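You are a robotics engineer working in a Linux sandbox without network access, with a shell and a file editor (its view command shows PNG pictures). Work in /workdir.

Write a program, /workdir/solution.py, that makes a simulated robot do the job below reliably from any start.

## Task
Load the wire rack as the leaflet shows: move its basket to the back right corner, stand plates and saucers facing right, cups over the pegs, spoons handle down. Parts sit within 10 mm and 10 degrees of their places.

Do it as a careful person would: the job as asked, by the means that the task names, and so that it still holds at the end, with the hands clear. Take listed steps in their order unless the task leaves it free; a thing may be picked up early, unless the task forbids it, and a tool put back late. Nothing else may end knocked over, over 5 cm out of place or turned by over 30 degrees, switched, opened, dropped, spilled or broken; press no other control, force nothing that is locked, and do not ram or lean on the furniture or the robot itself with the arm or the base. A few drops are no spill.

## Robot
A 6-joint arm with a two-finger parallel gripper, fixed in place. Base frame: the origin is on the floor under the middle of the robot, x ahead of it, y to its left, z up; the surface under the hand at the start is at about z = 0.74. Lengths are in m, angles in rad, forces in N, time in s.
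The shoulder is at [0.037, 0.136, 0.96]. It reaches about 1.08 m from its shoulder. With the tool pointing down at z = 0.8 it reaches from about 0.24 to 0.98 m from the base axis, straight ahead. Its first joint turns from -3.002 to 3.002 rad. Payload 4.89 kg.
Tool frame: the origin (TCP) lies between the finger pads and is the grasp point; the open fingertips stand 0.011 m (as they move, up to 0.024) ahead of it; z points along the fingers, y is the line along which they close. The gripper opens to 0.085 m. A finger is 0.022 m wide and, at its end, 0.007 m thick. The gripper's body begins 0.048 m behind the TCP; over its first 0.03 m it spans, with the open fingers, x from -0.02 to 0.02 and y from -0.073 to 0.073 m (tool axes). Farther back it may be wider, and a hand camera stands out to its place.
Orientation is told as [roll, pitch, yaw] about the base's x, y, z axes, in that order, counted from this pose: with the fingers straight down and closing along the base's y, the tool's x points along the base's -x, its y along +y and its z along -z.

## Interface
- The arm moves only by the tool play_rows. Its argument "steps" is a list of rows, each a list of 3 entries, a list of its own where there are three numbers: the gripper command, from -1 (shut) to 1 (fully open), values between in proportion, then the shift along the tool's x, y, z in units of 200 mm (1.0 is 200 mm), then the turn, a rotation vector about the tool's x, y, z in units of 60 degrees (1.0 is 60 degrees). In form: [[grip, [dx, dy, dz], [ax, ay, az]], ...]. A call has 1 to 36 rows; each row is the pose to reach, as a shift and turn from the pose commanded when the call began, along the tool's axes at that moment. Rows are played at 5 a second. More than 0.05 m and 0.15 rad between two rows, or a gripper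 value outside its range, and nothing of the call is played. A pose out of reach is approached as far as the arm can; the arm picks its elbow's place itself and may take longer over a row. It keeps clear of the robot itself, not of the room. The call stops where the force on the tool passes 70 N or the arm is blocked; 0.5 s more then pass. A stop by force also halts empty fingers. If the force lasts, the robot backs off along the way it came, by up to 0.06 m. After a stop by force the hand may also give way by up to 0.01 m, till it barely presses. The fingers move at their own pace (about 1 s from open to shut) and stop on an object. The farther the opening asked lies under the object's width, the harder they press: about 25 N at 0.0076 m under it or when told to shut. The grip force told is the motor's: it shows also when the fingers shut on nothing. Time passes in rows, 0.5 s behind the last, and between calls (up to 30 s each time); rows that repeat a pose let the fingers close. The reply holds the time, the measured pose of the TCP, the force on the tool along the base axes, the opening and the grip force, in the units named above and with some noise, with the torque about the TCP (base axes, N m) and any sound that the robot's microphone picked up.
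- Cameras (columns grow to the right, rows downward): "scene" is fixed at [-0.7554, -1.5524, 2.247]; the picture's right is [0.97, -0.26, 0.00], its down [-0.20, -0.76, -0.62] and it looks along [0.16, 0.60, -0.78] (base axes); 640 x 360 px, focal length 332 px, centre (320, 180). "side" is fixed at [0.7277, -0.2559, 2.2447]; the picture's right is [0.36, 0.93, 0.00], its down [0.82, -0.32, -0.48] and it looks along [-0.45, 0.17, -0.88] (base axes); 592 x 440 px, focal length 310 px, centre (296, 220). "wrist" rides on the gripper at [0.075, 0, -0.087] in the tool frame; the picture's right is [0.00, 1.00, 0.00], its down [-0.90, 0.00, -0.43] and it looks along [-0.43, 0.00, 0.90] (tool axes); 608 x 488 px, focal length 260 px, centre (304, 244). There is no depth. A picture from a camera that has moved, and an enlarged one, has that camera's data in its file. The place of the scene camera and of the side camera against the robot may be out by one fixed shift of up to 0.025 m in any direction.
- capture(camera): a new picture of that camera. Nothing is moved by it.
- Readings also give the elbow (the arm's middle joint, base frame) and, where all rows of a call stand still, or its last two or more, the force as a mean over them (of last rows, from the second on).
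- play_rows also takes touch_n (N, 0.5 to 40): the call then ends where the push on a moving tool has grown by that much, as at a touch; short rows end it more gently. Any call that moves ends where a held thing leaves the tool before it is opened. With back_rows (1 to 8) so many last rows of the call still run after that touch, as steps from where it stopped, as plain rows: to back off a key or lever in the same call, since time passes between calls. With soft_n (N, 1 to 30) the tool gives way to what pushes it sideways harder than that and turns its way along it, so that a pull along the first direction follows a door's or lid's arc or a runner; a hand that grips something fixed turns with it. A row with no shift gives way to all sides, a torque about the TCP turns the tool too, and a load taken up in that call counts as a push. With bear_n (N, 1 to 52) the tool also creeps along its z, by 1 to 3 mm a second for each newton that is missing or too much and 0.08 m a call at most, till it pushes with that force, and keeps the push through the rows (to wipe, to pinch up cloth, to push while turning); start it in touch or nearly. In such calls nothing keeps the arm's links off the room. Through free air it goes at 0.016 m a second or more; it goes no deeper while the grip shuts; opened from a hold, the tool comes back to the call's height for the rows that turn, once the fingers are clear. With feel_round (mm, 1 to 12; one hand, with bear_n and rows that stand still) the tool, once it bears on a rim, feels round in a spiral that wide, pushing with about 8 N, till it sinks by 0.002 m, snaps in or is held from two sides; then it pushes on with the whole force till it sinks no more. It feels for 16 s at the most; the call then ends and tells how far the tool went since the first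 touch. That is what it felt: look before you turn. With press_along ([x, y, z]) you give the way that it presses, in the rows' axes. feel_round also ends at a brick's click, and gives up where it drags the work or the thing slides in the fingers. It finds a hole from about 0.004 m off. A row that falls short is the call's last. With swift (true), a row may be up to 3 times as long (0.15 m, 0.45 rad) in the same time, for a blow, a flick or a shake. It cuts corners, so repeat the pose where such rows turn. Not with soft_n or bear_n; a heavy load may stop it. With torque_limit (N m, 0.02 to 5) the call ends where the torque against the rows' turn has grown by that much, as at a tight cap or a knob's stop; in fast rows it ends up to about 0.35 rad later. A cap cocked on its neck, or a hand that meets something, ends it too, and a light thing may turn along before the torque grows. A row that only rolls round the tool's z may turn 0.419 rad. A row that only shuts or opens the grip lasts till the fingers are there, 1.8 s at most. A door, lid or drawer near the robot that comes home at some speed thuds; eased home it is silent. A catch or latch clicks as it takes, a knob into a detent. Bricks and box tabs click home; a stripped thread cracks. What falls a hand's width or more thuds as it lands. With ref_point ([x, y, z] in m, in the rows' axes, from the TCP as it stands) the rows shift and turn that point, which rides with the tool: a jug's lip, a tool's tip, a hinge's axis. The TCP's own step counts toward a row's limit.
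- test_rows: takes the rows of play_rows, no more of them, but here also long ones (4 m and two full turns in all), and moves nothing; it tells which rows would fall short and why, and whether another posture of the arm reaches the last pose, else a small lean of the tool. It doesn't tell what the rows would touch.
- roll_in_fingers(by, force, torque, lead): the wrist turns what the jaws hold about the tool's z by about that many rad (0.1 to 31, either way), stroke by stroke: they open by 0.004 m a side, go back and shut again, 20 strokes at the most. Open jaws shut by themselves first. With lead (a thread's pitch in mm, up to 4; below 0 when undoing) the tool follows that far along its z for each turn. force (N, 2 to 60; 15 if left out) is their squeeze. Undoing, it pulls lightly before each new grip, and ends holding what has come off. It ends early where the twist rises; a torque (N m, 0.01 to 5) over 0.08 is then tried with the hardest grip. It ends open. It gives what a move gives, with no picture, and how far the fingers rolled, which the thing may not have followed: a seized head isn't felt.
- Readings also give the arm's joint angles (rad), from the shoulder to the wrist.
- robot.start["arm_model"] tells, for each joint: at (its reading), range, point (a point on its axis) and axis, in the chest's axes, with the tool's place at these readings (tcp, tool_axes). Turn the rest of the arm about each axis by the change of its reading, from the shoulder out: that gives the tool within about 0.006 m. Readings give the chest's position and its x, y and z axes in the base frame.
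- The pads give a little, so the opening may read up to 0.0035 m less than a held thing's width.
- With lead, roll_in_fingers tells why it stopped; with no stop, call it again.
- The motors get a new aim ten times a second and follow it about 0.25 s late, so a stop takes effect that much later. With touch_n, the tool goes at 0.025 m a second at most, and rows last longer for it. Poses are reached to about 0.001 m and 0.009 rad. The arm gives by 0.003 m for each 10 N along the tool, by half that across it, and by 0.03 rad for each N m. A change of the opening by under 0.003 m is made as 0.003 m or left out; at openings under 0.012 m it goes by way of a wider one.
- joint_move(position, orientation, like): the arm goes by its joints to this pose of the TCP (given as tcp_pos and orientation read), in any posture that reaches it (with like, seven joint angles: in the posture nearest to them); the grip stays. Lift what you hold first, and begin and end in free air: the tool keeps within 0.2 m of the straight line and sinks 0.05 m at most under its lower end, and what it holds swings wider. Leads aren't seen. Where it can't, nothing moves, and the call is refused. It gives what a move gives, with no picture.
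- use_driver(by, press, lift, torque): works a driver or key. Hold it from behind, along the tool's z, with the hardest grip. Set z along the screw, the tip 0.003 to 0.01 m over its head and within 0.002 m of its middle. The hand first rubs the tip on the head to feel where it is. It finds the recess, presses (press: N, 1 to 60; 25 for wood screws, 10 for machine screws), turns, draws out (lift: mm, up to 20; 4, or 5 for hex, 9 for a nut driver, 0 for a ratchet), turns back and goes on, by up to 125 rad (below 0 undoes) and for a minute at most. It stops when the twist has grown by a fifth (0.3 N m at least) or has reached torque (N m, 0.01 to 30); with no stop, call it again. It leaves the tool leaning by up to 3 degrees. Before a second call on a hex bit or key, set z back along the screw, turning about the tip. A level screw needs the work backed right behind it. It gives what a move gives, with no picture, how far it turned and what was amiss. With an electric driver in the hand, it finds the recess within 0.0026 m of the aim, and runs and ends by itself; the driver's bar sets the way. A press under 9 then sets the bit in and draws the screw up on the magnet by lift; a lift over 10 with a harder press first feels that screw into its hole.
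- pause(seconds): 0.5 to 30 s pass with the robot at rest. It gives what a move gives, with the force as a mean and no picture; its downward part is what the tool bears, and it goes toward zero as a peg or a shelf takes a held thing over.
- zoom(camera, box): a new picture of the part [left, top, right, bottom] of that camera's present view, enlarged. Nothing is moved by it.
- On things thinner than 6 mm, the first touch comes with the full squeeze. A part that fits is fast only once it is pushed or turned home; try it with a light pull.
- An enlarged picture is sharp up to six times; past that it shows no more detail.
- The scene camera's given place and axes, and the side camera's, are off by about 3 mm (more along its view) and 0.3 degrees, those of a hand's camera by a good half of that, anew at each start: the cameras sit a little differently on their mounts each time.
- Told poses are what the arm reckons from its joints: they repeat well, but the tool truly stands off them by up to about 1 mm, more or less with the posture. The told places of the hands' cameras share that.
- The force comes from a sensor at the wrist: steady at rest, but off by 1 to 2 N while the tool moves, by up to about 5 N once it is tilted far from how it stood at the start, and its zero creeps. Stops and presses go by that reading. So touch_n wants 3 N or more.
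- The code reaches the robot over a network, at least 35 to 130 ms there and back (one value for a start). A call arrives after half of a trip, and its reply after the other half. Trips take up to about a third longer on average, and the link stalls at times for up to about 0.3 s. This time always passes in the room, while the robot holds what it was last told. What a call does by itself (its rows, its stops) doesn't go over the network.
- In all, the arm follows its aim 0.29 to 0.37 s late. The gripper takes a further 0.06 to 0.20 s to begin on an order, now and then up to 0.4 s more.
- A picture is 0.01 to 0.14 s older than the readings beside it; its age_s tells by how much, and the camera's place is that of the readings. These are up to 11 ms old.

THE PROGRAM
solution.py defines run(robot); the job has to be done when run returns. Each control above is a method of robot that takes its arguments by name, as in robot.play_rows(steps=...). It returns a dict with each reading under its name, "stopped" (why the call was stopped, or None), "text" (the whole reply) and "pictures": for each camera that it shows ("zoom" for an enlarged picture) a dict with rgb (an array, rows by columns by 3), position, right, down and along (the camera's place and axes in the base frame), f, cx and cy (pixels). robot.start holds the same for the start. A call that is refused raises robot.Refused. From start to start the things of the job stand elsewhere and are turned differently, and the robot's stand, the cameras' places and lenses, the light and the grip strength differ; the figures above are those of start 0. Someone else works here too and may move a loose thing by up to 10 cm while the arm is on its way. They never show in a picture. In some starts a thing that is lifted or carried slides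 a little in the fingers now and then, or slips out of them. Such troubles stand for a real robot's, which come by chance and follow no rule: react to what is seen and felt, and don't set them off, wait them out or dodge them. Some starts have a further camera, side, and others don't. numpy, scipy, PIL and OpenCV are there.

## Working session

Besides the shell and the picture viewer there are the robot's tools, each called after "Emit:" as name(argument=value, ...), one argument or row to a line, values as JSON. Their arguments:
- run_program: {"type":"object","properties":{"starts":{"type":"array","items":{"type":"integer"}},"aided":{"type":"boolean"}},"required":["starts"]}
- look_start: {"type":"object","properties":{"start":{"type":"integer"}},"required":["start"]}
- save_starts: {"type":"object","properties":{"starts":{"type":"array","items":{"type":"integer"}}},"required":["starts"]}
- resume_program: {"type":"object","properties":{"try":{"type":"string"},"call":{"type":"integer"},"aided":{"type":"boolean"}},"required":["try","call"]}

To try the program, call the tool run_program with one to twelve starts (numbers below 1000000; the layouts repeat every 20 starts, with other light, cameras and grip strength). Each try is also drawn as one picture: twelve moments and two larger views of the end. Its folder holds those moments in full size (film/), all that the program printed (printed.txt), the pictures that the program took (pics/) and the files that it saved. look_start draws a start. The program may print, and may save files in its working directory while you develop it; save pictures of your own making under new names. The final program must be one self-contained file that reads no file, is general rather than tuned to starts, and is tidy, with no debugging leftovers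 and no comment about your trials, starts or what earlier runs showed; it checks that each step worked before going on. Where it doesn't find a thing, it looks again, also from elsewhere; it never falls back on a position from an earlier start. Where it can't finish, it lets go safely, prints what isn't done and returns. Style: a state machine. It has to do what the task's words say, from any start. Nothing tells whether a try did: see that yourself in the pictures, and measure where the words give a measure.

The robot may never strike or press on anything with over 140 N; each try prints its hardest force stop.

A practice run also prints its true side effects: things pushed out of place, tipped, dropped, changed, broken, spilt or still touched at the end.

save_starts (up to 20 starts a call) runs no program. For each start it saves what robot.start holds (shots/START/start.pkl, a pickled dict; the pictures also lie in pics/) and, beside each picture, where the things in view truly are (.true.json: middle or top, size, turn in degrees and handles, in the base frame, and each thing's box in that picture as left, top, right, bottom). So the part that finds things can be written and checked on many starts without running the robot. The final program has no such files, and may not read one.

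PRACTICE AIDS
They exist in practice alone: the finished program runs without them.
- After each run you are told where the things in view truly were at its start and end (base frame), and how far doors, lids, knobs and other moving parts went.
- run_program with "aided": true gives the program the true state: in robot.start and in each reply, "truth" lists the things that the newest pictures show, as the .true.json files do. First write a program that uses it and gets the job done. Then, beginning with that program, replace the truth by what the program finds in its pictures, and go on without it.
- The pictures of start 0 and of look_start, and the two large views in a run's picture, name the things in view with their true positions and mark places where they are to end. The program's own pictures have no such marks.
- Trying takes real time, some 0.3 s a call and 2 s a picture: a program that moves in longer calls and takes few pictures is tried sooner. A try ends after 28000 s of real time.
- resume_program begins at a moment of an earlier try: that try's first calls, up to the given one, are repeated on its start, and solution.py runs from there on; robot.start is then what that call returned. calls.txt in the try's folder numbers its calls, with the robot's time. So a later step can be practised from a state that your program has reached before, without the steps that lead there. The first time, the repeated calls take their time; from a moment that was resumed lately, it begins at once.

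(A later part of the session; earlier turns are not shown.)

```bash
cd /workdir; d=$(ls -d runs/*_start* | tail -1); echo $d; grep -v -E "^  rack|felt|touch" $d/log.txt | cut -c1-150 | head -90
```

```text
runs/018_start11
[6] cup 4 find 1 [ 117.4 -264.    30.2] t0.0 | T[ 118 -267   29] y-90 t0 [0.66]
  [14] took 51.2 yaw-45 [ 117.9 -265.1   29.8] t0.1 | T[ 118 -266   29] y-90 t0 [0.75, 0.89]
  hand [ -78.7 -121.7  161.4] t1.5 | T[ -83 -126  169] y0 t0 [0.67, 0.38]
[22] TROUBLE cup 4: nothing took the thing up where it should rest [ -91.5 -130.5   63.6] 51.2 []
  hand [ -78.5 -121.1  161.4] t1.2 | T[ -83 -126  169] y0 t0 [0.67, 0.41]
[29] TROUBLE cup 4: nothing took the thing up where it should rest [ -91.6 -130.1   63.7] 51.2 []
[41] cup 4 find 1 [ 118.5 -263.1   29.9] t0.0 | T[ 119 -265   29] y-90 t0 [0.65]
  [49] took 51.2 yaw-45 [ 119.9 -263.8   29.6] t0.3 | T[ 120 -264   29] y-90 t0 [0.81, 0.89]
  hand [ -84.2 -123.5  168. ] t0.1 | T[ -84 -126  169] y0 t0 [0.78, 0.41]
[68] cup 4 exam GOOD [ -85.4 -128.1   49.2] t0.4 | T[ -85 -129   49] y0 t0 [0.93]
      [69] travel [139.4 -85.4 214.4] 62.8 [ 0.7  0.2 -0.5] B T[105 -86  81] y-90 t0 S T[ -85 -238   10] y0 t0
[71] basket exam GOOD [104.8 -84.6  82.2] y0.0 t0.0 | T[105 -87  81] y-90 t0 [0.43, 0.96, 0.97]
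[73] spoon 1 find 3 [ -85.1 -395.8   11. ] y0 | T[ -85 -398   10] y0 t0 [0.99, 0.94, 0.99, 0.29, 0.38, 0.32]
  [81] took 6.8 yaw-0 [ -85.2 -395.7   11. ] y-0 | T[ -85 -397   10] y0 t0 [0.97]
      [83] travel [ 89.8 -21.9 213.8] 6.8 [ 1.7 -1.5  1.2] B T[105 -87  81] y-90 t0 S T[109 -21 195] y-118 t90
      [85] insert [ 88.9 -22.1 200.2] 6.8 [ 1.6 -2.1  1.2] B T[105 -87  81] y-90 t0 S T[107 -21 182] y16 t90
      [86] feel [ 89.6 -21.5 170. ] 6.8 [ 1.5 -2.1  1.7] B T[105 -87  81] y-90 t0 S T[108 -20 151] y7 t90
      [87] feel [ 89.4 -21.3 127.9] 6.8 [ 1.2 -1.9  1.2] B T[105 -87  81] y-90 t0 S T[108 -20 109] y-108 t90
      [88] release [ 89.3 -21.3 127.9] 12.8 [ 1.1 -2.   1.3] B T[105 -87  81] y-90 t0 S T[113 -19  89] y-12 t79
      [89] insert [ 75.3 -23.1 128.3] 12.8 [ 1.8 -2.4  1.2] B T[105 -87  81] y-90 t0 S T[113 -19  88] y-13 t80
[96] spoon 1 exam bad [111.2 -16.7  88.4] lean[11. -2.] f-172 | T[113 -19  88] y-13 t80 [0.88, 0.54, 0.48]
      [97] travel [139.7 -85.5 213.8] 12.8 [ 0.3  0.1 -0.8] B T[105 -87  81] y-90 t0 S T[113 -19  88] y-13 t80
[99] basket exam GOOD [104.7 -84.7  82.1] y-0.4 t0.0 | T[104 -87  81] y-90 t0 [0.46, 0.92, 0.92]
      [100] travel [106.5 -21.1 186.4] 48.0 [ 0.7 -0.1 -0.2] B T[104 -87  81] y-90 t0 S T[113 -19  88] y-13 t80
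      [101] reach [106.9 -21.  185.3] 48.0 [ 0.5  0.5 -0.4] B T[104 -87  81] y-90 t0 S T[113 -19  88] y-13 t80
      [103] feel [106.9 -19.6 150.4] 48.0 [ 0.7 -0.1 -0.5] B T[104 -87  81] y-90 t0 S T[113 -19  88] y-13 t80
      [104] close [106.9 -19.6 150.6] 6.8 [ 0.9  0.  -0.3] B T[104 -87  81] y-90 t0 S T[108 -17  89] y-94 t90
  [104] took 6.8 yaw-90 [106.6 -17.3  88.1] lean[ 0. -2.] f180 | T[108 -17  89] y-94 t90 []
      [105] lift [106.6 -21.6 180.7] 6.8 [ 0.7 -0.3 -1. ] B T[104 -87  81] y-90 t0 S T[108 -19 119] y-93 t90
      [106] stand [107.  -18.6 182.9] 6.8 [ 0.6  0.1 -0.9] B T[104 -87  81] y-90 t0 S T[108 -19 121] y112 t90
      [107] stand [103.4 -18.7 183.2] 7.2 [ 0.1  0.  -0.7] B T[104 -87  81] y-90 t0 S T[105 -20 122] y-87 t90
      [109] feel [103.  -13.3 159.9] 7.2 [ 1.  -0.8 -0.6] B T[104 -87  81] y-90 t0 S T[104 -17  98] y97 t90
      [110] feel [103.3 -13.4 150.8] 7.2 [ 0.8 -0.3  0.2] B T[104 -87  81] y-90 t0 S T[105 -17  89] y98 t90
      [112] feel [103.2 -13.5 150.8] 7.2 [ 1.1  0.5 -0.2] B T[104 -87  81] y-90 t0 S T[104 -18  89] y83 t90
      [114] seat [103.2 -13.5 150.8] 7.2 [ 1.   0.4 -0.1] B T[104 -87  81] y-90 t0 S T[104 -18  89] y83 t90
      [115] release [103.2 -13.5 150.8] 32.0 [ 0.9  0.4 -0.3] B T[104 -87  81] y-90 t0 S T[ 98 -19  89] y179 t84
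      [116] stand [103.2 -13.6 185.7] 32.0 [ 0.6 -0.4 -0.7] B T[104 -87  81] y-90 t0 S T[ 98 -19  89] y179 t84
      [117] travel [103.  -13.5 211. ] 32.0 [ 0.5 -0.7 -0.9] B T[104 -87  81] y-90 t0 S T[ 98 -19  89] y179 t84
[123] spoon 1 exam bad [ 94.5 -17.6  89.2] lean[-5.  0.] f-0 | T[ 98 -19  89] y179 t84 [0.87, 0.69, 0.55]
      [124] travel [139.4 -86.  213.6] 32.0 [ 0.5 -0.4 -0.2] B T[104 -87  81] y-90 t0 S T[ 98 -19  89] y179 t84
[126] basket exam GOOD [104.5 -84.8  82.1] y-0.4 t0.0 | T[104 -87  81] y-90 t0 [0.45, 0.92, 0.92]
      [127] travel [103.6 -16.9 187.3] 48.0 [ 0.1 -0.2  0.3] B T[104 -87  81] y-90 t0 S T[ 98 -19  89] y179 t84
      [128] reach [103.6 -16.8 187.2] 48.0 [ 0.1 -0.4  0.4] B T[104 -87  81] y-90 t0 S T[ 98 -19  89] y179 t84
      [130] feel [103.8 -17.5 151.7] 48.0 [ 0.3 -0.4 -0.3] B T[104 -87  81] y-90 t0 S T[ 98 -19  89] y179 t84
      [131] close [103.8 -17.5 151.7] 7.2 [ 0.4 -0.4 -0.3] B T[104 -87  81] y-90 t0 S T[105 -19  89] y-145 t90
  [131] took 7.2 yaw90 [103.5 -17.6  89.3] lean[0. 0.] f-0 | T[105 -19  89] y-145 t90 []
      [132] lift [103.6 -18.7 181.5] 6.8 [ 0.6 -0.1 -1.4] B T[104 -87  81] y-90 t0 S T[105 -21 119] y-136 t90
      [133] stand [103.7 -18.6 183.2] 6.8 [ 0.4 -0.3 -1.4] B T[104 -87  81] y-90 t0 S T[105 -21 120] y-150 t90
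      [134] stand [103.7 -18.7 183. ] 7.2 [ 0.2  0.  -1. ] B T[104 -87  81] y-90 t0 S T[105 -20 120] y-111 t90
      [136] feel [103.4 -13.7 159.3] 7.2 [ 0.6  0.1 -0.7] B T[104 -87  81] y-90 t0 S T[105 -18  97] y86 t90
      [137] feel [104.3 -13.9 151.8] 7.2 [ 0.5 -0.2  0.3] B T[104 -87  81] y-90 t0 S T[106 -18  89] y87 t90
      [139] feel [104.2 -13.8 151.7] 7.2 [ 0.1  0.  -0.3] B T[104 -87  81] y-90 t0 S T[106 -18  89] y94 t90
      [141] seat [104.1 -13.8 151.8] 7.2 [ 0.2 -0.2 -0.5] B T[104 -87  81] y-90 t0 S T[106 -18  89] y98 t90
      [142] release [104.1 -13.9 151.8] 32.0 [ 0.1 -0.5 -0.6] B T[104 -87  81] y-90 t0 S T[106 -16  89] y93 t90
      [143] stand [104.5 -13.3 187. ] 32.0 [ 0.2 -0.2 -1. ] B T[104 -87  81] y-90 t0 S T[106 -16  89] y93 t90
      [144] travel [104.2 -13.3 211.4] 32.0 [ 0.1 -0.3 -0.8] B T[104 -87  81] y-90 t0 S T[106 -16  89] y93 t90
[150] spoon 1 exam GOOD [104.  -14.2  89.7] lean[1. 4.] f2 | T[106 -16  89] y93 t90 [0.86, 0.88, 0.83]
      [151] travel [139.5 -85.8 214.7] 32.0 [-0.2 -0.4 -0.2] B T[104 -87  81] y-90 t0 S T[106 -16  89] y93 t90
[153] basket exam GOOD [104.6 -84.9  82. ] y-0.4 t0.0 | T[104 -87  81] y-90 t0 [0.48, 0.95, 0.94]
[155] spoon 4 find 3 [ -87.  -342.1   11. ] y0 | T[ -86 -344   10] y0 t0 [1.0, 0.96, 0.93, 0.33]
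  [163] took 6.8 yaw-0 [ -86.8 -342.1   11. ] y0 | T[ -86 -342   11] y-1 t1 [1.0]
      [165] travel [  88.5 -152.   213. ] 6.8 [ 1.1 -3.   1.3] B T[104 -87  81] y-90 t0 S T[ 107 -153  193] y-93 t90
      [167] insert [  88.6 -150.4  199.9] 6.8 [ 1.4 -2.5  1.3] B T[104 -87  81] y-90 t0 S T[ 107 -152  180] y-93 t90
      [168] feel [  88.  -151.1  170.2] 6.8 [ 0.9 -2.1  1.4] B T[104 -87  81] y-90 t0 S T[ 107 -152  151] y-70 t90
      [169] feel [  87.9 -150.5  128.4] 6.8 [ 0.8 -2.4  1.6] B T[104 -87  81] y-90 t0 S T[ 107 -152  109] y-133 t90
      [170] release [  87.8 -150.5  128.4] 12.8 [ 0.8 -2.5  1.8] B T[105 -87  81] y-90 t0 S T[ 112 -151   88] y-24 t80
      [171] insert [  74.1 -150.1  127.8] 12.8 [ 1.4 -2.3  1. ] B T[105 -87  81] y-90 t0 S T[ 112 -151   88] y-24 t80
[178] spoon 4 exam bad [ 110.1 -148.7   88.1] lean[10. -4.] f180 | T[ 112 -151   88] y-24 t80 [0.87, 0.91, 0.49]
      [179] travel [139.5 -86.5 214.4] 12.8 [ 0.2 -0.1 -0.2] B T[105 -87  81] y-90 t0 S T[ 112 -151   88] y-24 t80
[181] basket exam GOOD [104.7 -85.   82.1] y-0.3 t0.0 | T[106 -87  81] y-90 t0 [0.46, 0.88, 0.89]
      [182] travel [ 105.5 -156.5  184.9] 48.0 [ 0.9  0.2 -0.2] B T[106 -87  81] y-90 t0 S T[ 112 -151   88] y-24 t80
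      [183] reach [ 106.6 -155.4  185.2] 48.0 [0.3 0.2 0. ] B T[106 -87  81] y-90 t0 S T[ 112 -151   88] y-24 t80
      [185] feel [ 106.  -153.5  150.4] 48.0 [ 0.6 -0.5 -0.2] B T[106 -87  81] y-90 t0 S T[ 112 -151   88] y-24 t80
      [186] close [ 105.9 -153.5  150.6] 7.2 [ 0.4 -0.4  0.1] B T[106 -87  81] y-90 t0 S T[ 106 -154   89] y-92 t90
  [186] took 7.2 yaw-90 [ 105.9 -148.6   87.9] lean[ 0. -4.] f180 | T[ 106 -154   89] y-92 t90 []
      [187] lift [ 105.6 -157.6  180.1] 7.2 [ 0.6  0.2 -1. ] B T[106 -87  81] y-90 t0 S T[ 106 -158  119] y-93 t90
      [188] stand [ 106.4 -151.   184.1] 7.2 [ 0.2 -0.8 -0.3] B T[106 -87  81] y-90 t0 S T[ 107 -156  123] y-96 t90
      [189] stand [ 103.1 -150.6  182.4] 7.2 [ 0.2 -0.3 -0.4] B T[106 -87  81] y-90 t0 S T[ 103 -147  121] y84 t90
      [191] feel [ 103.  -156.7  160.7] 7.2 [ 0.3 -0.5  0. ] B T[106 -87  81] y-90 t0 S T[ 103 -151   99] y82 t90
      [192] feel [ 102.6 -156.5  150.3] 7.2 [0.  0.  0.4] B T[106 -87  81] y-90 t0 S T[ 103 -150   89] y82 t90
      [194] feel [ 103.  -156.6  150.3] 7.2 [ 0.  -0.2  0.5] B T[106 -87  81] y-90 t0 S T[ 103 -150   89] y58 t90
      [196] seat [ 103.  -156.6  150.3] 7.2 [ 0.  -0.2  0.4] B T[106 -87  81] y-90 t0 S T[ 103 -150   89] y57 t90
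      [197] release [ 103.  -156.4  150.3] 32.0 [ 0.1 -0.4  0.3] B T[106 -87  81] y-90 t0 S T[  96 -151   89] y179 t84
      [198] stand [ 102.7 -156.4  184.6] 32.0 [ 1.1  0.  -0.4] B T[106 -87  81] y-90 t0 S T[  96 -151   89] y179 t84
      [199] travel [ 102.8 -157.5  212. ] 32.0 [ 0.2 -0.1 -0.7] B T[106 -87  81] y-90 t0 S T[  96 -151   89] y179 t84
[205] spoon 4 exam bad [  94.1 -149.8   89.2] lean[-4.  1.] f-0 | T[  96 -151   89] y179 t84 [0.89, 0.67, 0.55]
      [206] travel [139.8 -85.9 214.1] 32.0 [ 0.1 -0.1 -0.6] B T[106 -87  81] y-90 t0 S T[  96 -151   89] y179 t84
[208] basket exam GOOD [104.7 -84.8  82.2] y-0.1 t0.0 | T[105 -87  81] y-90 t0 [0.44, 0.92, 0.92]
      [209] travel [ 103.1 -147.5  187.6] 48.0 [ 0.2 -0.3 -0.1] B T[105 -87  81] y-90 t0 S T[  96 -151   89] y179 t84
      [210] reach [ 103.  -148.1  186.6] 48.0 [0.2 0.1 0.4] B T[105 -87  81] y-90 t0 S T[  96 -151   89] y179 t84
```

```bash
cd /workdir && ls dev dev/parts runs && wc -l dev/parts/*.py && cat dev/parts/00_head.py dev/parts/10_geometry.py dev/parts/15_hand.py
```

```text
dev:
aided.py
build.py
collect1.py
dv.py
fitrack.py
lib0.py
lib1.py
logger.py
mont.py
parts
parts_v1
r.py
resume.py
sol.py
tools.py
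trace.py

dev/parts:
00_head.py
10_geometry.py
15_hand.py
20_vision.py
30_rack.py
40_parts.py
50_arm.py
55_bench.py
60_skills.py
70_machine.py

runs:
002_start1
003_start0
004_start0
005_start0
006_start0
007_start0
008_start0
009_start0
010_start0
011_start1
011_start2
011_start3
011_start4
011_start5
011_start6
012_start0
013_start10
013_start11
013_start12
013_start13
013_start14
013_start7
013_start8
013_start9
014_start0
014_start10
014_start15
014_start2
014_start6
014_start8
015_start0
016_start0
016_start11
017_start11
018_start11
   11 dev/parts/00_head.py
   96 dev/parts/10_geometry.py
   35 dev/parts/15_hand.py
  191 dev/parts/20_vision.py
   76 dev/parts/30_rack.py
  155 dev/parts/40_parts.py
  134 dev/parts/50_arm.py
  106 dev/parts/55_bench.py
  358 dev/parts/60_skills.py
  146 dev/parts/70_machine.py
 1308 total
"""Load the wire rack as its leaflet shows: basket, plates and saucers, cups, spoons.

Lengths are in mm and angles in degrees. The rack's frame has x to the back, y to the left and
z up from the board that it stands on. Every thing is found by fitting its outline to pictures
of the hand's camera: before it is gripped, in the hand, and after it is let go.
"""
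import cv2
import numpy as np
from scipy.ndimage import map_coordinates
from scipy.spatial.transform import Rotation

# ---------------------------------------------------------------- geometry

EX, EY, EZ = np.eye(3)
DOWN = np.diag([-1.0, 1.0, -1.0])  # tool axes with the fingers straight down


def turn(vector):
    """Rotation matrix of a rotation vector in degrees."""
    return Rotation.from_rotvec(np.array(vector, float), degrees=True).as_matrix()


def turn_of(matrix):
    return Rotation.from_matrix(matrix).as_rotvec(degrees=True)


def unit(v):
    return v / np.maximum(np.linalg.norm(v, axis=-1, keepdims=True), 1e-9)


def angle_between(a, b):
    return np.degrees(np.arccos(np.clip(unit(a) @ unit(b), -1, 1)))


def swing(a, b):
    """The shortest rotation that takes direction a to direction b."""
    return turn(unit(np.cross(a, b)) * angle_between(a, b))


def wrap(angle, period=360):
    return (angle + period / 2) % period - period / 2


def heading(v):
    return np.degrees(np.arctan2(v[1], v[0]))


def grid(*axes):
    return np.stack(np.meshgrid(*axes, indexing='ij'), -1).reshape(-1, len(axes)).astype(float)


def span(reach, step):
    return np.arange(-reach, reach + step / 2, step)


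def stroke(a, b, spacing):
    """Evenly spread points between a and b, and the line's direction at each."""
    a, b = np.array(a, float), np.array(b, float)
    count = max(2, int(np.linalg.norm(b - a) / spacing))
    return a + (b - a) * (np.arange(count)[:, None] + 0.5) / count, np.tile(b - a, (count, 1))


def arc(radius, z=0.0, start=0, end=360, count=36):
    """Points of a circle round the z axis."""
    a = np.radians(start + (end - start) * (np.arange(count) + 0.5) / count)
    return np.column_stack([radius * np.cos(a), radius * np.sin(a), np.full(count, z)])


class Pose:
    """A rigid placement; @ applies it to another pose or to points."""

    def __init__(self, p=(0, 0, 0), R=np.eye(3)):
        self.p, self.R = np.array(p, float), R

    def __matmul__(self, other):
        if isinstance(other, Pose):
            return Pose(self @ other.p, self.R @ other.R)
        return np.asarray(other, float) @ self.R.T + self.p

    def __add__(self, shift):
        return Pose(self.p + shift, self.R)

    def __sub__(self, shift):
        return Pose(self.p - shift, self.R)

    @property
    def inv(self):
        return Pose(-self.p @ self.R, self.R.T)

    x = property(lambda self: self.R[:, 0])
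    y = property(lambda self: self.R[:, 1])
    z = property(lambda self: self.R[:, 2])

    def nudged(self, six):
        """Shifted along and turned about its own axes."""
        return self @ Pose(six[:3], turn(six[3:]))

    def turned_about(self, point, R):
        return Pose(point + R @ (self.p - point), R @ self.R)


def distance(a, b):
    return np.linalg.norm(a.p - b.p)


def level(p, yaw=0.0):
    return Pose(p, turn(EZ * yaw))
# ---------------------------------------------------------------- the hand's shape

def finger_reach(gap):
    """How far the fingertips stand ahead of the TCP at this opening."""
    return 24.3 - 13.3 * (gap / 85) ** 2.3


def hand_boxes(gap):
    """Lowest and highest corners of boxes round the hand's half on the tool's +y side."""
    pad, tip = gap / 2, finger_reach(gap)
    return np.array([
        [(-11, pad, tip - 8), (11, pad + 7, tip)],
        [(-11, pad, tip - 38), (11, pad + 13.5, tip - 8)],
        [(-13, pad, tip - 46), (13, pad + 22, tip - 38)],
        [(-13, pad, tip - 62), (13, pad + 31, tip - 46)],
        [(-20, 0, -56), (20, min(pad + 45, 73), tip - 62)],
        [(-20, 0, -100), (20, 66 + gap / 12, -56)],
        [(-38, 0, -220), (38, 38, -100)],
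        [(-55, 0, -124), (-30, 17, -87)],
        [(38, 0, -130), (98, 15, -86)]])


def hand_corners(gap):
    corners = np.concatenate([grid(*box.T) for box in hand_boxes(gap)])
    return np.concatenate([corners, corners * [1, -1, 1]])


def clearance(tool, gap, points):
    """The least distance from the hand to the points."""
    local = tool.inv @ points
    local = local[np.linalg.norm(local, axis=1) < 250]
    local[:, 1] = abs(local[:, 1])
    boxes = hand_boxes(gap)
    outside = np.maximum(boxes[:, 0] - local[:, None], local[:, None] - boxes[:, 1])
    return np.linalg.norm(np.maximum(outside, 0), axis=-1).min(initial=100)
```

```bash
cd /workdir && cat dev/parts/20_vision.py dev/parts/30_rack.py
```

```text
# ---------------------------------------------------------------- pictures and outline fitting

class View:
    """A picture of the hand's camera, with the camera's and the tool's pose."""

    def __init__(self, picture, tool, gap, mount):
        self.rgb = cv2.GaussianBlur(picture['rgb'].astype(np.float32), (0, 0), 0.7)
        axes = np.column_stack([picture['right'], picture['down'], picture['along']])
        self.told = Pose(np.array(picture['position']) * 1000, Rotation.from_matrix(axes).as_matrix())
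        self.camera = self.told.nudged(mount)
        self.f, self.centre = picture['f'], np.array([picture['cx'], picture['cy']])
        self.size = np.array(self.rgb.shape[1::-1])
        self.tool, self.gap, self.channels = tool, gap, {}

    def project(self, points):
        """Pixels of the points, and how many pixels a millimetre makes there."""
        local = (points - self.camera.p) @ self.camera.R
        scale = self.f / np.maximum(local[..., 2], 1.0)
        return self.centre + local[..., :2] * scale[..., None], scale

    def sees(self, points):
        """Whether the points are in the picture and not behind the fingers."""
        pixels = self.project(points)[0]
        seen = np.all((pixels > 3) & (pixels < self.size - 3), -1)
        eye = self.tool.inv @ self.camera.p
        ray = self.tool.inv @ points - eye
        for face in (12.0, -12.0):
            share = (face - eye[0]) / np.minimum(ray[..., 0], -1e-6)
            y = abs(eye[1] + share * ray[..., 1]) - self.gap / 2
            z = eye[2] + share * ray[..., 2] - finger_reach(self.gap)
            seen &= ~((share < 1) & (z < 2) & ((y > -2) | (z < -45)) & (y < 16 - 0.7 * z))
        return seen

    def channel(self, name, blur=0):
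        """A measure of brightness or colour for each pixel, free of exposure and colour cast."""
        if blur and (name, blur) not in self.channels:
            self.channels[name, blur] = cv2.GaussianBlur(self.channel(name), (0, 0), blur)
        if (name, blur) not in self.channels:
            few = self.rgb[::4, ::4].reshape(-1, 3)
            grey = few[few.min(1) > 0.6 * few.max(1)]
            grey = grey if len(grey) > 200 else few
            white = grey[grey[:, 1] >= np.percentile(grey[:, 1], 90)].mean(0)
            r, g, b = np.moveaxis(self.rgb / np.maximum(white, 20), -1, 0)
            self.channels[name, 0] = CHANNELS[name](r, g, b).astype(np.float32)
        return self.channels[name, blur]

    def sample(self, name, pixels, blur=0):
        return map_coordinates(self.channel(name, blur), np.moveaxis(pixels[..., ::-1] - 0.5, -1, 0),
                               order=1, mode='nearest')


CHANNELS = {
    'light': lambda r, g, b: np.log(np.minimum(np.minimum(r, g), b) + 0.15),
    'plain': lambda r, g, b: np.minimum(np.minimum(r, g), b),
    'white': lambda r, g, b: np.clip(np.minimum(np.minimum(r, g), b) * 2.5, 0, 1),
    'red': lambda r, g, b: np.clip((r - 1.4 * g) / (r + g + 0.1) * 4, 0, 1),
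    'teal': lambda r, g, b: np.clip((np.minimum(g, b) - r) / (r + g + 0.1) * 6, 0, 1),
    'yellow': lambda r, g, b: np.clip((g - b) / (g + b + 0.1) * 2, 0, 1),
    'blue': lambda r, g, b: (b - r) / (b + r + 0.1) * 2 - 0.5 * np.log(r + 0.15),
    'pale': lambda r, g, b: (b - g) / (b + g + 0.1) * 2,
}


def mean_seen(values, seen):
    """Mean of the seen values along the last axis, drawn toward 0 where few are seen."""
    return (values * seen).sum(-1) / np.maximum(seen.sum(-1), seen.shape[-1] / 2)


class Patch:
    """Points on a thing at which a channel is high, or low if the weight is negative."""

    def __init__(self, channel, points, weight=1.0):
        self.channel, self.points, self.weight = channel, points, weight

    def score(self, view, pose, shifts, step):
        points = pose @ self.points + shifts[:, None]
        return self.weight * mean_seen(view.sample(self.channel, view.project(points)[0]), view.sees(points))


class Marks:
    """Samples along lines that show on a thing, in the thing's own frame.

    A line with a width is a stripe in which the channel is high. One without is an edge, with
    the channel high on the side that `across` points to, or on either side if not `signed`.
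    """

    def __init__(self, channel, points, along, across=None, width=0.0, signed=True, least=0.12):
        self.channel, self.points, self.along = channel, points, unit(along)
        self.across = np.cross(EZ, self.along) if across is None else unit(across)
        self.width, self.signed, self.least = width, signed, least

    @classmethod
    def straight(cls, channel, segments, spacing, **kind):
        points, along = zip(*(stroke(a, b, spacing) for a, b in segments))
        return cls(channel, np.concatenate(points), np.concatenate(along), **kind)

    def shown(self, view, pose, points):
        """The samples' pixels, their lines' normals in the picture and the scale there."""
        pixels, scale = view.project(points)
        normal = unit(view.project(points + self.along @ pose.R.T)[0] - pixels)[..., ::-1] * [1, -1]
        if self.signed and not self.width:
            side = view.project(points + self.across @ pose.R.T)[0] - pixels
            normal *= np.where((side * normal).sum(-1, keepdims=True) < 0, -1, 1)
        return pixels, normal, scale[..., None]

    def strength(self, view, pixels, normal, scale, blur=0):
        """How strongly the line shows at these pixels."""
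        def at(offset):
            return view.sample(self.channel, pixels + normal * offset, blur)

        reach = 1.5 + blur
        if not self.width:
            step = at(reach) - at(-reach)
            return step if self.signed else abs(step)
        inner = np.maximum(self.width / 2 * scale - 1.2 - blur, 0)
        rise, fall = at(-inner) - at(-inner - 2 * reach), at(inner) - at(inner + 2 * reach)
        return 0.75 * np.minimum(rise, fall) + 0.25 * np.maximum(rise, fall) * (rise * fall > 0)

    def score(self, view, pose, shifts, step):
        points = pose @ self.points + shifts[:, None]
        blur = round(min(step * view.project(pose.p + shifts.mean(0))[1] / 3, 5))
        strength = self.strength(view, *self.shown(view, pose, points), blur)
        return mean_seen(np.tanh(np.maximum(strength, 0) / (1.5 * self.least)), view.sees(points))

    def match(self, view, pose, reach):
        """The number of seen samples; those with a line near them; its pixel, normal and scale."""
        points, offsets = pose @ self.points, np.linspace(-reach, reach, 41)
        pixels, normal, scale = self.shown(view, pose, points)
        trials = pixels[:, None] + normal[:, None] * (offsets * scale)[..., None]
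        strength = self.strength(view, trials, normal[:, None], scale[:, None])
        middle = strength[:, 1:-1]
        peaks = middle * (middle >= strength[:, :-2]) * (middle >= strength[:, 2:]) * (middle > self.least)
        best = np.argmax(peaks * (1 - 0.5 * (offsets[1:-1] / reach) ** 2), 1) + 1
        seen = view.sees(points)
        found = seen & (peaks.max(1, initial=0) > 0)
        return seen.sum(), self.points[found], trials[found, best[found]], normal[found], scale[found, 0]


def misfit(view, pose, matches):
    """How far, in mm, matched samples lie from their lines in the picture."""
    _, points, target, normal, scale = matches
    return ((view.project(pose @ points)[0] - target) * normal).sum(1) / scale


def search(views, looks, poses, shifts, step, count=1, apart=20):
    """The best few of all shifts of all poses, as (score, pose), no two with shifts near each other.

    `looks(eye)` gives the thing's marks and patches as seen from a point in its frame.
    """
    scores = np.array([sum(item.score(view, pose, shifts, step) for view in views
                           for item in looks((pose + shifts.mean(0)).inv @ view.camera.p))
                       for pose in poses]) / len(views)
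    top, found = scores.max(0), []
    while len(found) < count and np.isfinite(top.max()):
        best = top.argmax()
        found.append((top[best], poses[scores[:, best].argmax()] + shifts[best]))
        top[np.linalg.norm(shifts - shifts[best], axis=1) < apart] = -np.inf
    return found


def solve(residuals, values, slack, outlier):
    """Least squares that discounts residuals beyond `outlier` and draws each value toward 0."""
    for _ in range(4):
        errors = residuals(values)
        slopes = np.column_stack([(residuals(values + step) - errors) / 0.01 for step in np.eye(len(values)) * 0.01])
        weighted = slopes.T / (1 + (errors / outlier) ** 2)
        values = values - np.linalg.solve(weighted @ slopes + np.diag(4 / slack ** 2),
                                          weighted @ errors + 4 * values / slack ** 2)
    return values


def fit(views, outline, pose, slack, reaches=(4, 2.5, 1.5)):
    """Fit a thing's pose to the views; return it with the share of its outline that agrees.

    `outline(eye)` gives the thing's marks as seen from a point in its frame; `slack` tells how
    freely it may shift along and turn about its axes.
    """
    def matches(now, reach):
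        return [(view, marks.match(view, now, reach))
                for view in views for marks in outline(now.inv @ view.camera.p)]

    def residuals(six):
        now = pose.nudged(six)
        return np.concatenate([misfit(view, now, m) for view, m in found])

    six = np.zeros(6)
    for reach in reaches:
        found = matches(pose.nudged(six), reach)
        six = solve(residuals, six, np.maximum(slack, 1e-3), reach / 4)
    found = matches(pose.nudged(six), 1.5)
    return pose.nudged(six), (abs(residuals(six)) < 0.8).sum() / max(sum(m[0] for _, m in found), 20)
# ---------------------------------------------------------------- the rack

WIRE_PITCH = 18.0
FLOOR, MID_RAIL, RIM = 18.3, 53.0, 88.0
TINE_ROWS, TINE_BAR, TINE_TOP, TINE_LEAN = (-24.0, -92.0), 32.5, 104.0, 0.09
TINES = 148.4 - 31.0 * np.arange(7)
FLOOR_WIRES = [[(-125, y, FLOOR), (125, y, FLOOR)] for y in span(162, WIRE_PITCH)]
FRAME_WIRES = (
    [[(x, -165, 15), (x, 165, 15)] for x in (-128, -45, 45, 128)]
    + [[(x, -175, z), (x, 175, z)] for x in (-140, 140) for z in (MID_RAIL, RIM)]
    + [[(-135, y, z), (135, y, z)] for y in (-180, 180) for z in (MID_RAIL, RIM)]
    + [[(x, -50, TINE_BAR), (x, 155, TINE_BAR)] for x in TINE_ROWS]
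    + [[(x, y, TINE_BAR), (x, y + TINE_LEAN * (TINE_TOP - TINE_BAR), TINE_TOP)]
       for x in TINE_ROWS for y in TINES])
FLOOR_MARKS = Marks.straight('light', FLOOR_WIRES, 20, width=3.6, least=0.2)
FRAME_MARKS = Marks.straight('light', FRAME_WIRES, 16, width=4.0, least=0.2)
RACK_HANDLE = [Patch('teal', grid([-143], span(45, 10), [RIM]), 0.4),
               Patch('teal', grid([-143], [-66, -58, 58, 66], [RIM]), -0.4)]
RACK_HULL = np.concatenate([stroke(a, b, 4)[0] + EZ * 2 for a, b in FRAME_WIRES]
                           + [stroke(a, b, 8)[0] for a, b in FLOOR_WIRES]
                           + [grid(span(130, 6), [-187, 187], [4, 14, 24])])


def rack_outline(eye):
    return [FLOOR_MARKS, FRAME_MARKS]


def rack_looks(eye):
    return [FLOOR_MARKS, FRAME_MARKS, FRAME_MARKS, *RACK_HANDLE]


def search_rack(view, board_z):
    """Rough pose of the rack: from the even pitch of its floor wires, then from all its wires."""
    cell, count = 3.0, 384
    middle = view.camera.p[:2] - view.tool.x[:2] * 150
    axis = (np.arange(count) - count / 2) * cell
    ground = grid(middle[0] + axis, middle[1] + axis, [board_z + FLOOR])
    flat = view.sample('light', view.project(ground)[0]).reshape(count, count)
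    flat = np.clip(flat - cv2.GaussianBlur(flat, (0, 0), 3), -0.15, 0.15) * view.sees(ground).reshape(count, count)
    best = (0, 0, 0)
    for yaw in range(0, 180, 2):
        phase = (ground @ turn(EZ * yaw)[:, 1]).reshape(count, count) * 2 * np.pi / WIRE_PITCH
        waves = [cv2.blur(flat * wave(phase), (40, 40)) for wave in (np.cos, np.sin)]
        power = cv2.blur(np.hypot(*waves), (60, 60))
        best = max(best, (power.max(), yaw, power.argmax()))
    spot = ground[best[2]] - EZ * FLOOR
    pose = level(spot, heading(spot) + wrap(best[1] - heading(spot), 180))
    pose = fit([view], lambda eye: [FLOOR_MARKS], pose, (0, 10, 5, 0, 0, 3), (9, 6, 4, 2))[0]
    return fit([view], rack_outline, recount_wires([view], pose, 6), (10, 10, 5, 0, 0, 3))


def recount_wires(views, rack, most):
    """Slide a pose that fits the floor wires along them, and across them by whole wires, to fit the rest."""
    shifts = grid(span(15 * most, 2), span(most, 1) * WIRE_PITCH, [0]) @ rack.R.T
    return search(views, rack_looks, [rack], shifts, 2)[0][1]


def calibrate(views, rack):
    """Fit the rack and the camera's true seat on the hand together, from differing views."""
    def apply(values):
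        for view in views:
            view.camera = view.told.nudged(values[:6])
        return rack @ level(values[6:9], values[9])

    def residuals(values):
        pose = apply(values)
        return np.concatenate([misfit(view, pose, m) for view, m in found])

    values = np.zeros(10)
    for stage, reach in enumerate((8, 7, 6, 4, 3, 4, 3, 2, 1.5)):
        if stage == 5:
            values[6:9] = rack.inv @ recount_wires(views, apply(values), 3).p
        pose = apply(values)
        found = [(view, marks.match(view, pose, reach)) for view in views for marks in (FLOOR_MARKS, FRAME_MARKS)]
        values = solve(residuals, values, np.array([4, 4, 4, 0.4, 0.4, 0.4, 100, 100, 20, 5]), reach / 4)
    return apply(values), values[:6]
```

```bash
cd /workdir && cat dev/parts/40_parts.py dev/parts/50_arm.py
```

```text
# ---------------------------------------------------------------- the parts

def toward(eye):
    """Rotation about z that points the x axis at the eye."""
    return turn(EZ * heading(eye))


def circle_marks(channel, points, side=1, **kind):
    """Marks on a circle round the z axis, with the channel high outside (side 1) or inside (-1)."""
    return Marks(channel, points, np.cross(EZ, points), side * points * [1, 1, 0], **kind)


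class Basket:
    """The origin is in the middle of the lid, y runs along the row of holes."""
    name, width, sure = 'basket', (9, 15), 0.45
    height, holes = 81.0, (66.0, 28.0, -28.0, -66.0)
    grasp = Pose((0, 0, 33), DOWN)
    standing, held = (8, 8, 1, 0, 0, 6), (4, 2, 8, 2, 8, 3)

    def __init__(self):
        def sides(x, y, inset):
            corners = [(-x, -y), (-x, y), (x, y), (x, -y), (-x, -y)]
            return [np.array([(*a, 0), (*b, 0)]) + np.outer([1, -1], unit(np.append(np.subtract(b, a), 0))) * inset
                    for a, b in zip(corners, corners[1:])]

        self.marks = [
            Marks.straight('light', [side + EY * y for y in self.holes for side in sides(8.9, 8.9, 2)], 3.4),
            Marks.straight('light', sides(26.2, 85, 3), 12, signed=False)]
        self.patches = [Patch('white', grid([-18, 18], [-75, -47, -20, 20, 47, 75], [0])),
                        Patch('white', grid([-3, 3], self.holes, [0]), -1),
                        Patch('teal', grid(span(18, 9), [0], [41]))]
        self.hull = np.concatenate([grid(span(26, 4), span(85, 5), [0]),
                                    grid([-26, 26], span(85, 5), range(-80, 0, 8)),
                                    grid(span(26, 4), [-85, 85], range(-80, 0, 8)),
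                                    grid(span(26, 4), [-6, 6], [33, 43]),
                                    grid([-26, -17, 17, 26], [-6, 6], range(3, 33, 5))])

    def outline(self, eye):
        return self.marks

    def looks(self, eye):
        return self.patches

    def error(self, pose, goal):
        return (np.linalg.norm(pose.p - goal.p),
                max(abs(wrap(heading((goal.inv @ pose).x), 180)), angle_between(pose.z, goal.z)))


class Dish:
    """The origin is in the middle, z points out of the face and y is up when it stands."""
    width, sure = (2.5, 6.5), 0.3
    standing, held = (5, 5, 5, 8, 5, 0), (5, 8, 2, 5, 3, 0)

    def __init__(self, name, radius, wall, ring, ring_channel, rim_channel, slot_offset):
        self.name, self.radius, self.wall, self.slot_offset = name, radius, np.radians(wall), slot_offset
        self.ring_channel, self.rim_channel = ring_channel, rim_channel
        self.ring, self.rim = arc(ring, 5.6, count=60), arc(radius - 1.3, 5.8, count=60)
        self.grasp = Pose((0, radius, 6.5), turn(EX * (wall - 90)) @ DOWN) @ Pose((0, 0, -1))
        self.hull = np.concatenate([arc(radius * share, z, count=100)
                                    for share, z in ((1, 7), (1, 4), (0.88, 1), (0.76, -3), (0.64, -7.5))])

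    def ring_marks(self, eye, ring):
        face = EZ * np.cos(self.wall) - unit(ring * [1, 1, 0]) * np.sin(self.wall)
        return circle_marks(self.ring_channel, ring[(unit(eye - ring) * face).sum(1) > 0.2], width=1.8)

    def outline(self, eye):
        along = np.cross(EZ, self.rim)
        out = unit(np.cross(along, eye - self.rim))
        out *= np.sign((out * self.rim * [1, 1, 0]).sum(1))[:, None]
        return [self.ring_marks(eye, self.ring),
                Marks(self.rim_channel, self.rim + 1.7 * out, along, signed=False, least=0.1)]

    def looks(self, eye):
        return [circle_marks(self.ring_channel, self.ring[1:30:2], width=1.8)]

    def error(self, pose, goal):
        return np.linalg.norm(pose.p - goal.p), angle_between(pose.z, goal.z)


def on_edge(p, lean):
    """A dish that faces along -y, its top leaning toward +y."""
    return Pose(p, turn(EX * (90 - lean)))


def top_up(pose):
    """The same dish with its y axis pointing as far up as it can."""
    across = unit(np.cross(EZ, pose.z))
    return Pose(pose.p, np.column_stack([across, np.cross(pose.z, across), pose.z]))


class Cup:
    """The origin is in the middle of the mouth, z points to the base."""
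    name, width, sure = 'cup', (44, 57), 0.45
    height, grasp = 60.0, Pose((0, 0, 44), DOWN)
    standing, seated, held = (8, 8, 2, 0, 0, 0), (8, 8, 5, 8, 8, 0), (4, 1.5, 8, 0.7, 5, 0)
    hull = np.concatenate([arc(r, z) for r, z in ((28, 0), (27.5, 15), (26.5, 30), (25, 42), (23.5, 52),
                                                  (20, 60), (13, 60), (6, 60))])

    def outline(self, eye):
        R = toward(eye)
        return [circle_marks('plain', arc(19.0, 60, -110, 110, 28) @ R.T, side=-1, least=0.1),
                circle_marks('plain', arc(19.0, 60, 110, 250, 12) @ R.T, signed=False, least=0.08),
                circle_marks('red', arc(28.2, 1, -70, 70, 12) @ R.T, side=-1, least=0.2)]

    def looks(self, eye):
        base = arc(14, 60, count=8)
        return [Patch('red', arc(25, 15, count=12)), Patch('white', base, 0.7), Patch('red', base, -0.7)]

    def error(self, pose, goal):
        return np.linalg.norm(pose @ (0, 0, 30) - goal @ (0, 0, 30)), angle_between(pose.z, goal.z)


class Spoon:
    """The origin is halfway along the spoon, x points to the bowl and z out of its hollow."""
    name, width, sure, sure_upright = 'spoon', (4.5, 9.5), 0.55, 0.68
    tip, bowl = np.array([-66.5, 0, 0]), np.array([46.0, 0, 1.5])
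    bowl_grasp = Pose((62.5, 0, -1.5), np.column_stack([EY, -EZ, -EX]))
    standing, upright = (6, 6, 0, 0, 0, 5), (2, 6, 6, 25, 8, 8)

    def __init__(self):
        along = np.array([-62, -54, -46, -38, -30, -22, -14, -6, 2, 8, 12, 16, 20, 23.0])
        half = np.interp(along, [-62, -44, -28, -12, 0, 14, 24], [5.2, 4.9, 4.3, 3.5, 3.1, 2.8, 3.3])
        self.stem = np.concatenate([np.column_stack([along, side * half, 0 * along]) for side in (1, -1)])
        circle = arc(1, 0, -160, 160, 36)
        self.edge, self.edge_along = self.bowl + circle * [20.5, 13.5, 0], np.cross(EZ, circle) * [20.5, 13.5, 0]
        self.end = arc(5, 0, 120, 240, 5) - EX * 61.5
        self.hull = np.concatenate([self.stem, self.edge, self.end, self.bowl + circle * [12, 8, 0] - EZ * 5])
        self.bowl_patches = [Patch('white', arc(7, count=6)), Patch('white', arc(25, count=12), -2)]
        self.patches = [Marks.straight('light', [[(-64, 0, 0), (20, 0, 0)]], 8, width=8, least=0.3),
                        Patch('white', grid([32, 46, 60], [0], [0]), 0.5)]

    def edges(self, stem, **kind):
        return [Marks('light', self.edge, self.edge_along, self.bowl - self.edge, **kind),
                Marks('light', stem, np.tile(EX, (len(stem), 1)), -stem * EY, **kind)]

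    def outline(self, eye):
        return self.edges(self.stem, signed=False, least=0.15) + [
            Marks('light', self.end, np.cross(EZ, self.end + EX * 61.5), signed=False)]

    def top_outline(self, eye):
        """What shows above the basket's lid."""
        return self.edges(self.stem[self.stem[:, 0] > 10], signed=False, least=0.04)

    def looks(self, eye):
        return self.patches

    def error(self, pose, goal):
        return np.linalg.norm(pose.p - goal.p), np.linalg.norm(turn_of(goal.R.T @ pose.R))


BASKET, CUP, SPOON = Basket(), Cup(), Spoon()
PLATE, SAUCER = Dish('plate', 75, 21, 69.5, 'blue', 'light', -5.5), Dish('saucer', 65, 25, 59.3, 'pale', 'yellow', -4.0)
SPOON_UP = np.column_stack([EZ, -EY, EX])  # bowl up, hollow to the back
SEAT = 20.0  # height at which things stand on the rack's floor
BASKET_FLOOR = 77.0  # below the lid
# ---------------------------------------------------------------- the arm

SHOULDER = np.array([60.0, 0.0, 960.0])  # on the first joint's axis
SIDE_OFFSET, WRIST_LINK, HAND_LENGTH = 134.0, 100.0, 242.0
MOST_STRETCH = 800.0
WRIST_RANGE = 168.0
TOUCH = 3.5  # N


class Trouble(Exception):
    """A step did not go as planned."""


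def arm_heading(p):
    """The first joint's angle with the hand over this point."""
    p = p - SHOULDER
    return heading(p) - np.degrees(np.arcsin(min(SIDE_OFFSET / np.hypot(p[0], p[1]), 1)))


def within_reach(tool):
    """The pose, drawn toward the base if the arm would have to stretch too far for it."""
    wrist = tool.p - tool.z * HAND_LENGTH
    plane = turn(EZ * arm_heading(wrist))
    link = unit(np.cross(tool.z, plane[:, 1]))
    out, _, up = (wrist - link * np.sign(link @ plane[:, 0]) * WRIST_LINK - SHOULDER) @ plane
    return tool - plane[:, 0] * max(out - np.sqrt(max(MOST_STRETCH ** 2 - up ** 2, 0)), 0)


def lean_and_yaw(tool):
    """Split a tool pose into a lean and a yaw, the yaw counted within the wrist's range."""
    lean = swing(-EZ, tool.z)
    middle = arm_heading(tool.p)
    return turn_of(lean), middle + wrap(heading(-(lean.T @ tool.x)) - middle)


def wrist_allows(tool):
    return abs(lean_and_yaw(tool)[1] - arm_heading(tool.p)) < WRIST_RANGE


class Arm:
    """Moves the tool through poses and takes pictures with the hand's camera."""

    def __init__(self, robot):
        self.robot, self.opening, self.mount = robot, 85.0, np.zeros(6)
        self.read(robot.start)
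        self.whole = self.view_of(robot.start['pictures']['wrist'])
        self.seat = self.tool.inv @ self.whole.told

    def read(self, reply):
        self.tool = Pose(np.array(reply['tcp_pos']) * 1000,
                         Rotation.from_euler('xyz', reply['orientation']).as_matrix() @ DOWN)
        self.gap = reply['finger_gap'] * 1000
        self.force = np.array(reply.get('mean force', reply['ft_force']))

    def path(self, waypoints, step, turn_step):
        poses, start = [], self.tool
        for end in waypoints:
            (lean0, yaw0), (lean1, yaw1) = lean_and_yaw(start), lean_and_yaw(end)
            turning = np.linalg.norm(lean1 - lean0) + abs(yaw1 - yaw0)
            count = max(1, int(np.ceil(max(np.linalg.norm(end.p - start.p) / step, turning / turn_step))))
            for t in np.arange(1, count + 1) / count:
                poses.append(Pose(start.p + t * (end.p - start.p), turn(lean0 + t * (lean1 - lean0))
                                  @ turn(EZ * (yaw0 + t * (yaw1 - yaw0))) @ DOWN))
            start = end
        return poses or [start]

    def rows(self, poses, origin):
        grip = float(np.clip(self.opening / 85 * 2 - 1, -1, 1))
        steps = [origin.inv @ pose for pose in poses]
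        return [[grip, list(step.p / 200), list(turn_of(step.R) / 60)] for step in steps]

    def move(self, *waypoints, gap=None, step=40, turn_step=7.5, rest=1, touch=None):
        """Go through the waypoints; with `touch` (N), stop at a touch and return True then."""
        self.opening = self.opening if gap is None else gap
        poses, origin = self.path(waypoints, step, turn_step), self.tool
        poses += poses[-1:] * rest
        guard = {'touch_n': touch} if touch else {}
        for first in range(0, len(poses), 36):
            part = poses[first:first + 36]
            reply = self.robot.play_rows(steps=self.rows(part, origin), **guard)
            self.read(reply)
            origin, why = part[-1], reply['stopped']
            if why and 'left the tool' in why:
                self.move(rest=3)
                raise Trouble('it slipped out of the fingers')
            if why and touch and 'force' in why:
                return True
            if why or np.linalg.norm(self.tool.p - origin.p) > 12:
                raise Trouble(why or 'a pose is out of reach')
        return False

    def weigh(self):
        """The force on the tool at rest."""
        self.read(self.robot.pause(seconds=0.5))
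        return self.force

    def feel(self, goal, step, free):
        """Go toward the goal till something holds the tool back; return whether something did.

        `free` is the force on the tool in free air. A touch counts if its push lasts at rest, or
        if it comes again at the same spot.
        """
        last = None
        for _ in range(10):
            if not self.move(goal, step=step, touch=TOUCH):
                return False
            again = last is not None and np.linalg.norm(self.tool.p - last) < 1
            if np.linalg.norm(self.weigh() - free) > 2 or again:
                return True
            last = self.tool.p
        raise Trouble('the hand keeps brushing something')

    def view_of(self, picture):
        return View(picture, self.tool, self.gap, self.mount)

    def picture(self, target=None, width=None):
        """A picture from here: whole, or enlarged to show `width` mm round the target."""
        if width is None:
            return self.view_of(self.robot.capture(camera='wrist')['pictures']['wrist'])
        local = (self.tool @ self.seat).inv @ target
        scale, size = self.whole.f / max(local[2], 30), self.whole.size
        half = size / 2 * np.clip(width * scale / size[1], 1 / 6, 0.9)
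        middle = np.clip(self.whole.centre + local[:2] * scale, half, size - half)
        box = [int(value) for value in (*(middle - half), *(middle + half))]
        return self.view_of(self.robot.zoom(camera='wrist', box=box)['pictures']['zoom'])

    def aimed(self, eye, target, yaw):
        """The tool's pose with the camera at `eye`, leaning just enough to see the target."""
        upright = turn(EZ * yaw) @ DOWN
        sight = unit(target - eye)
        local = sight @ upright
        wanted = np.array([np.clip(local[0] / local[2], -0.25, 0.05), np.clip(local[1] / local[2], -0.45, 0.45), 1])
        R = swing(upright @ wanted, sight) @ upright
        return Pose(eye - R @ self.seat.p, R)
```

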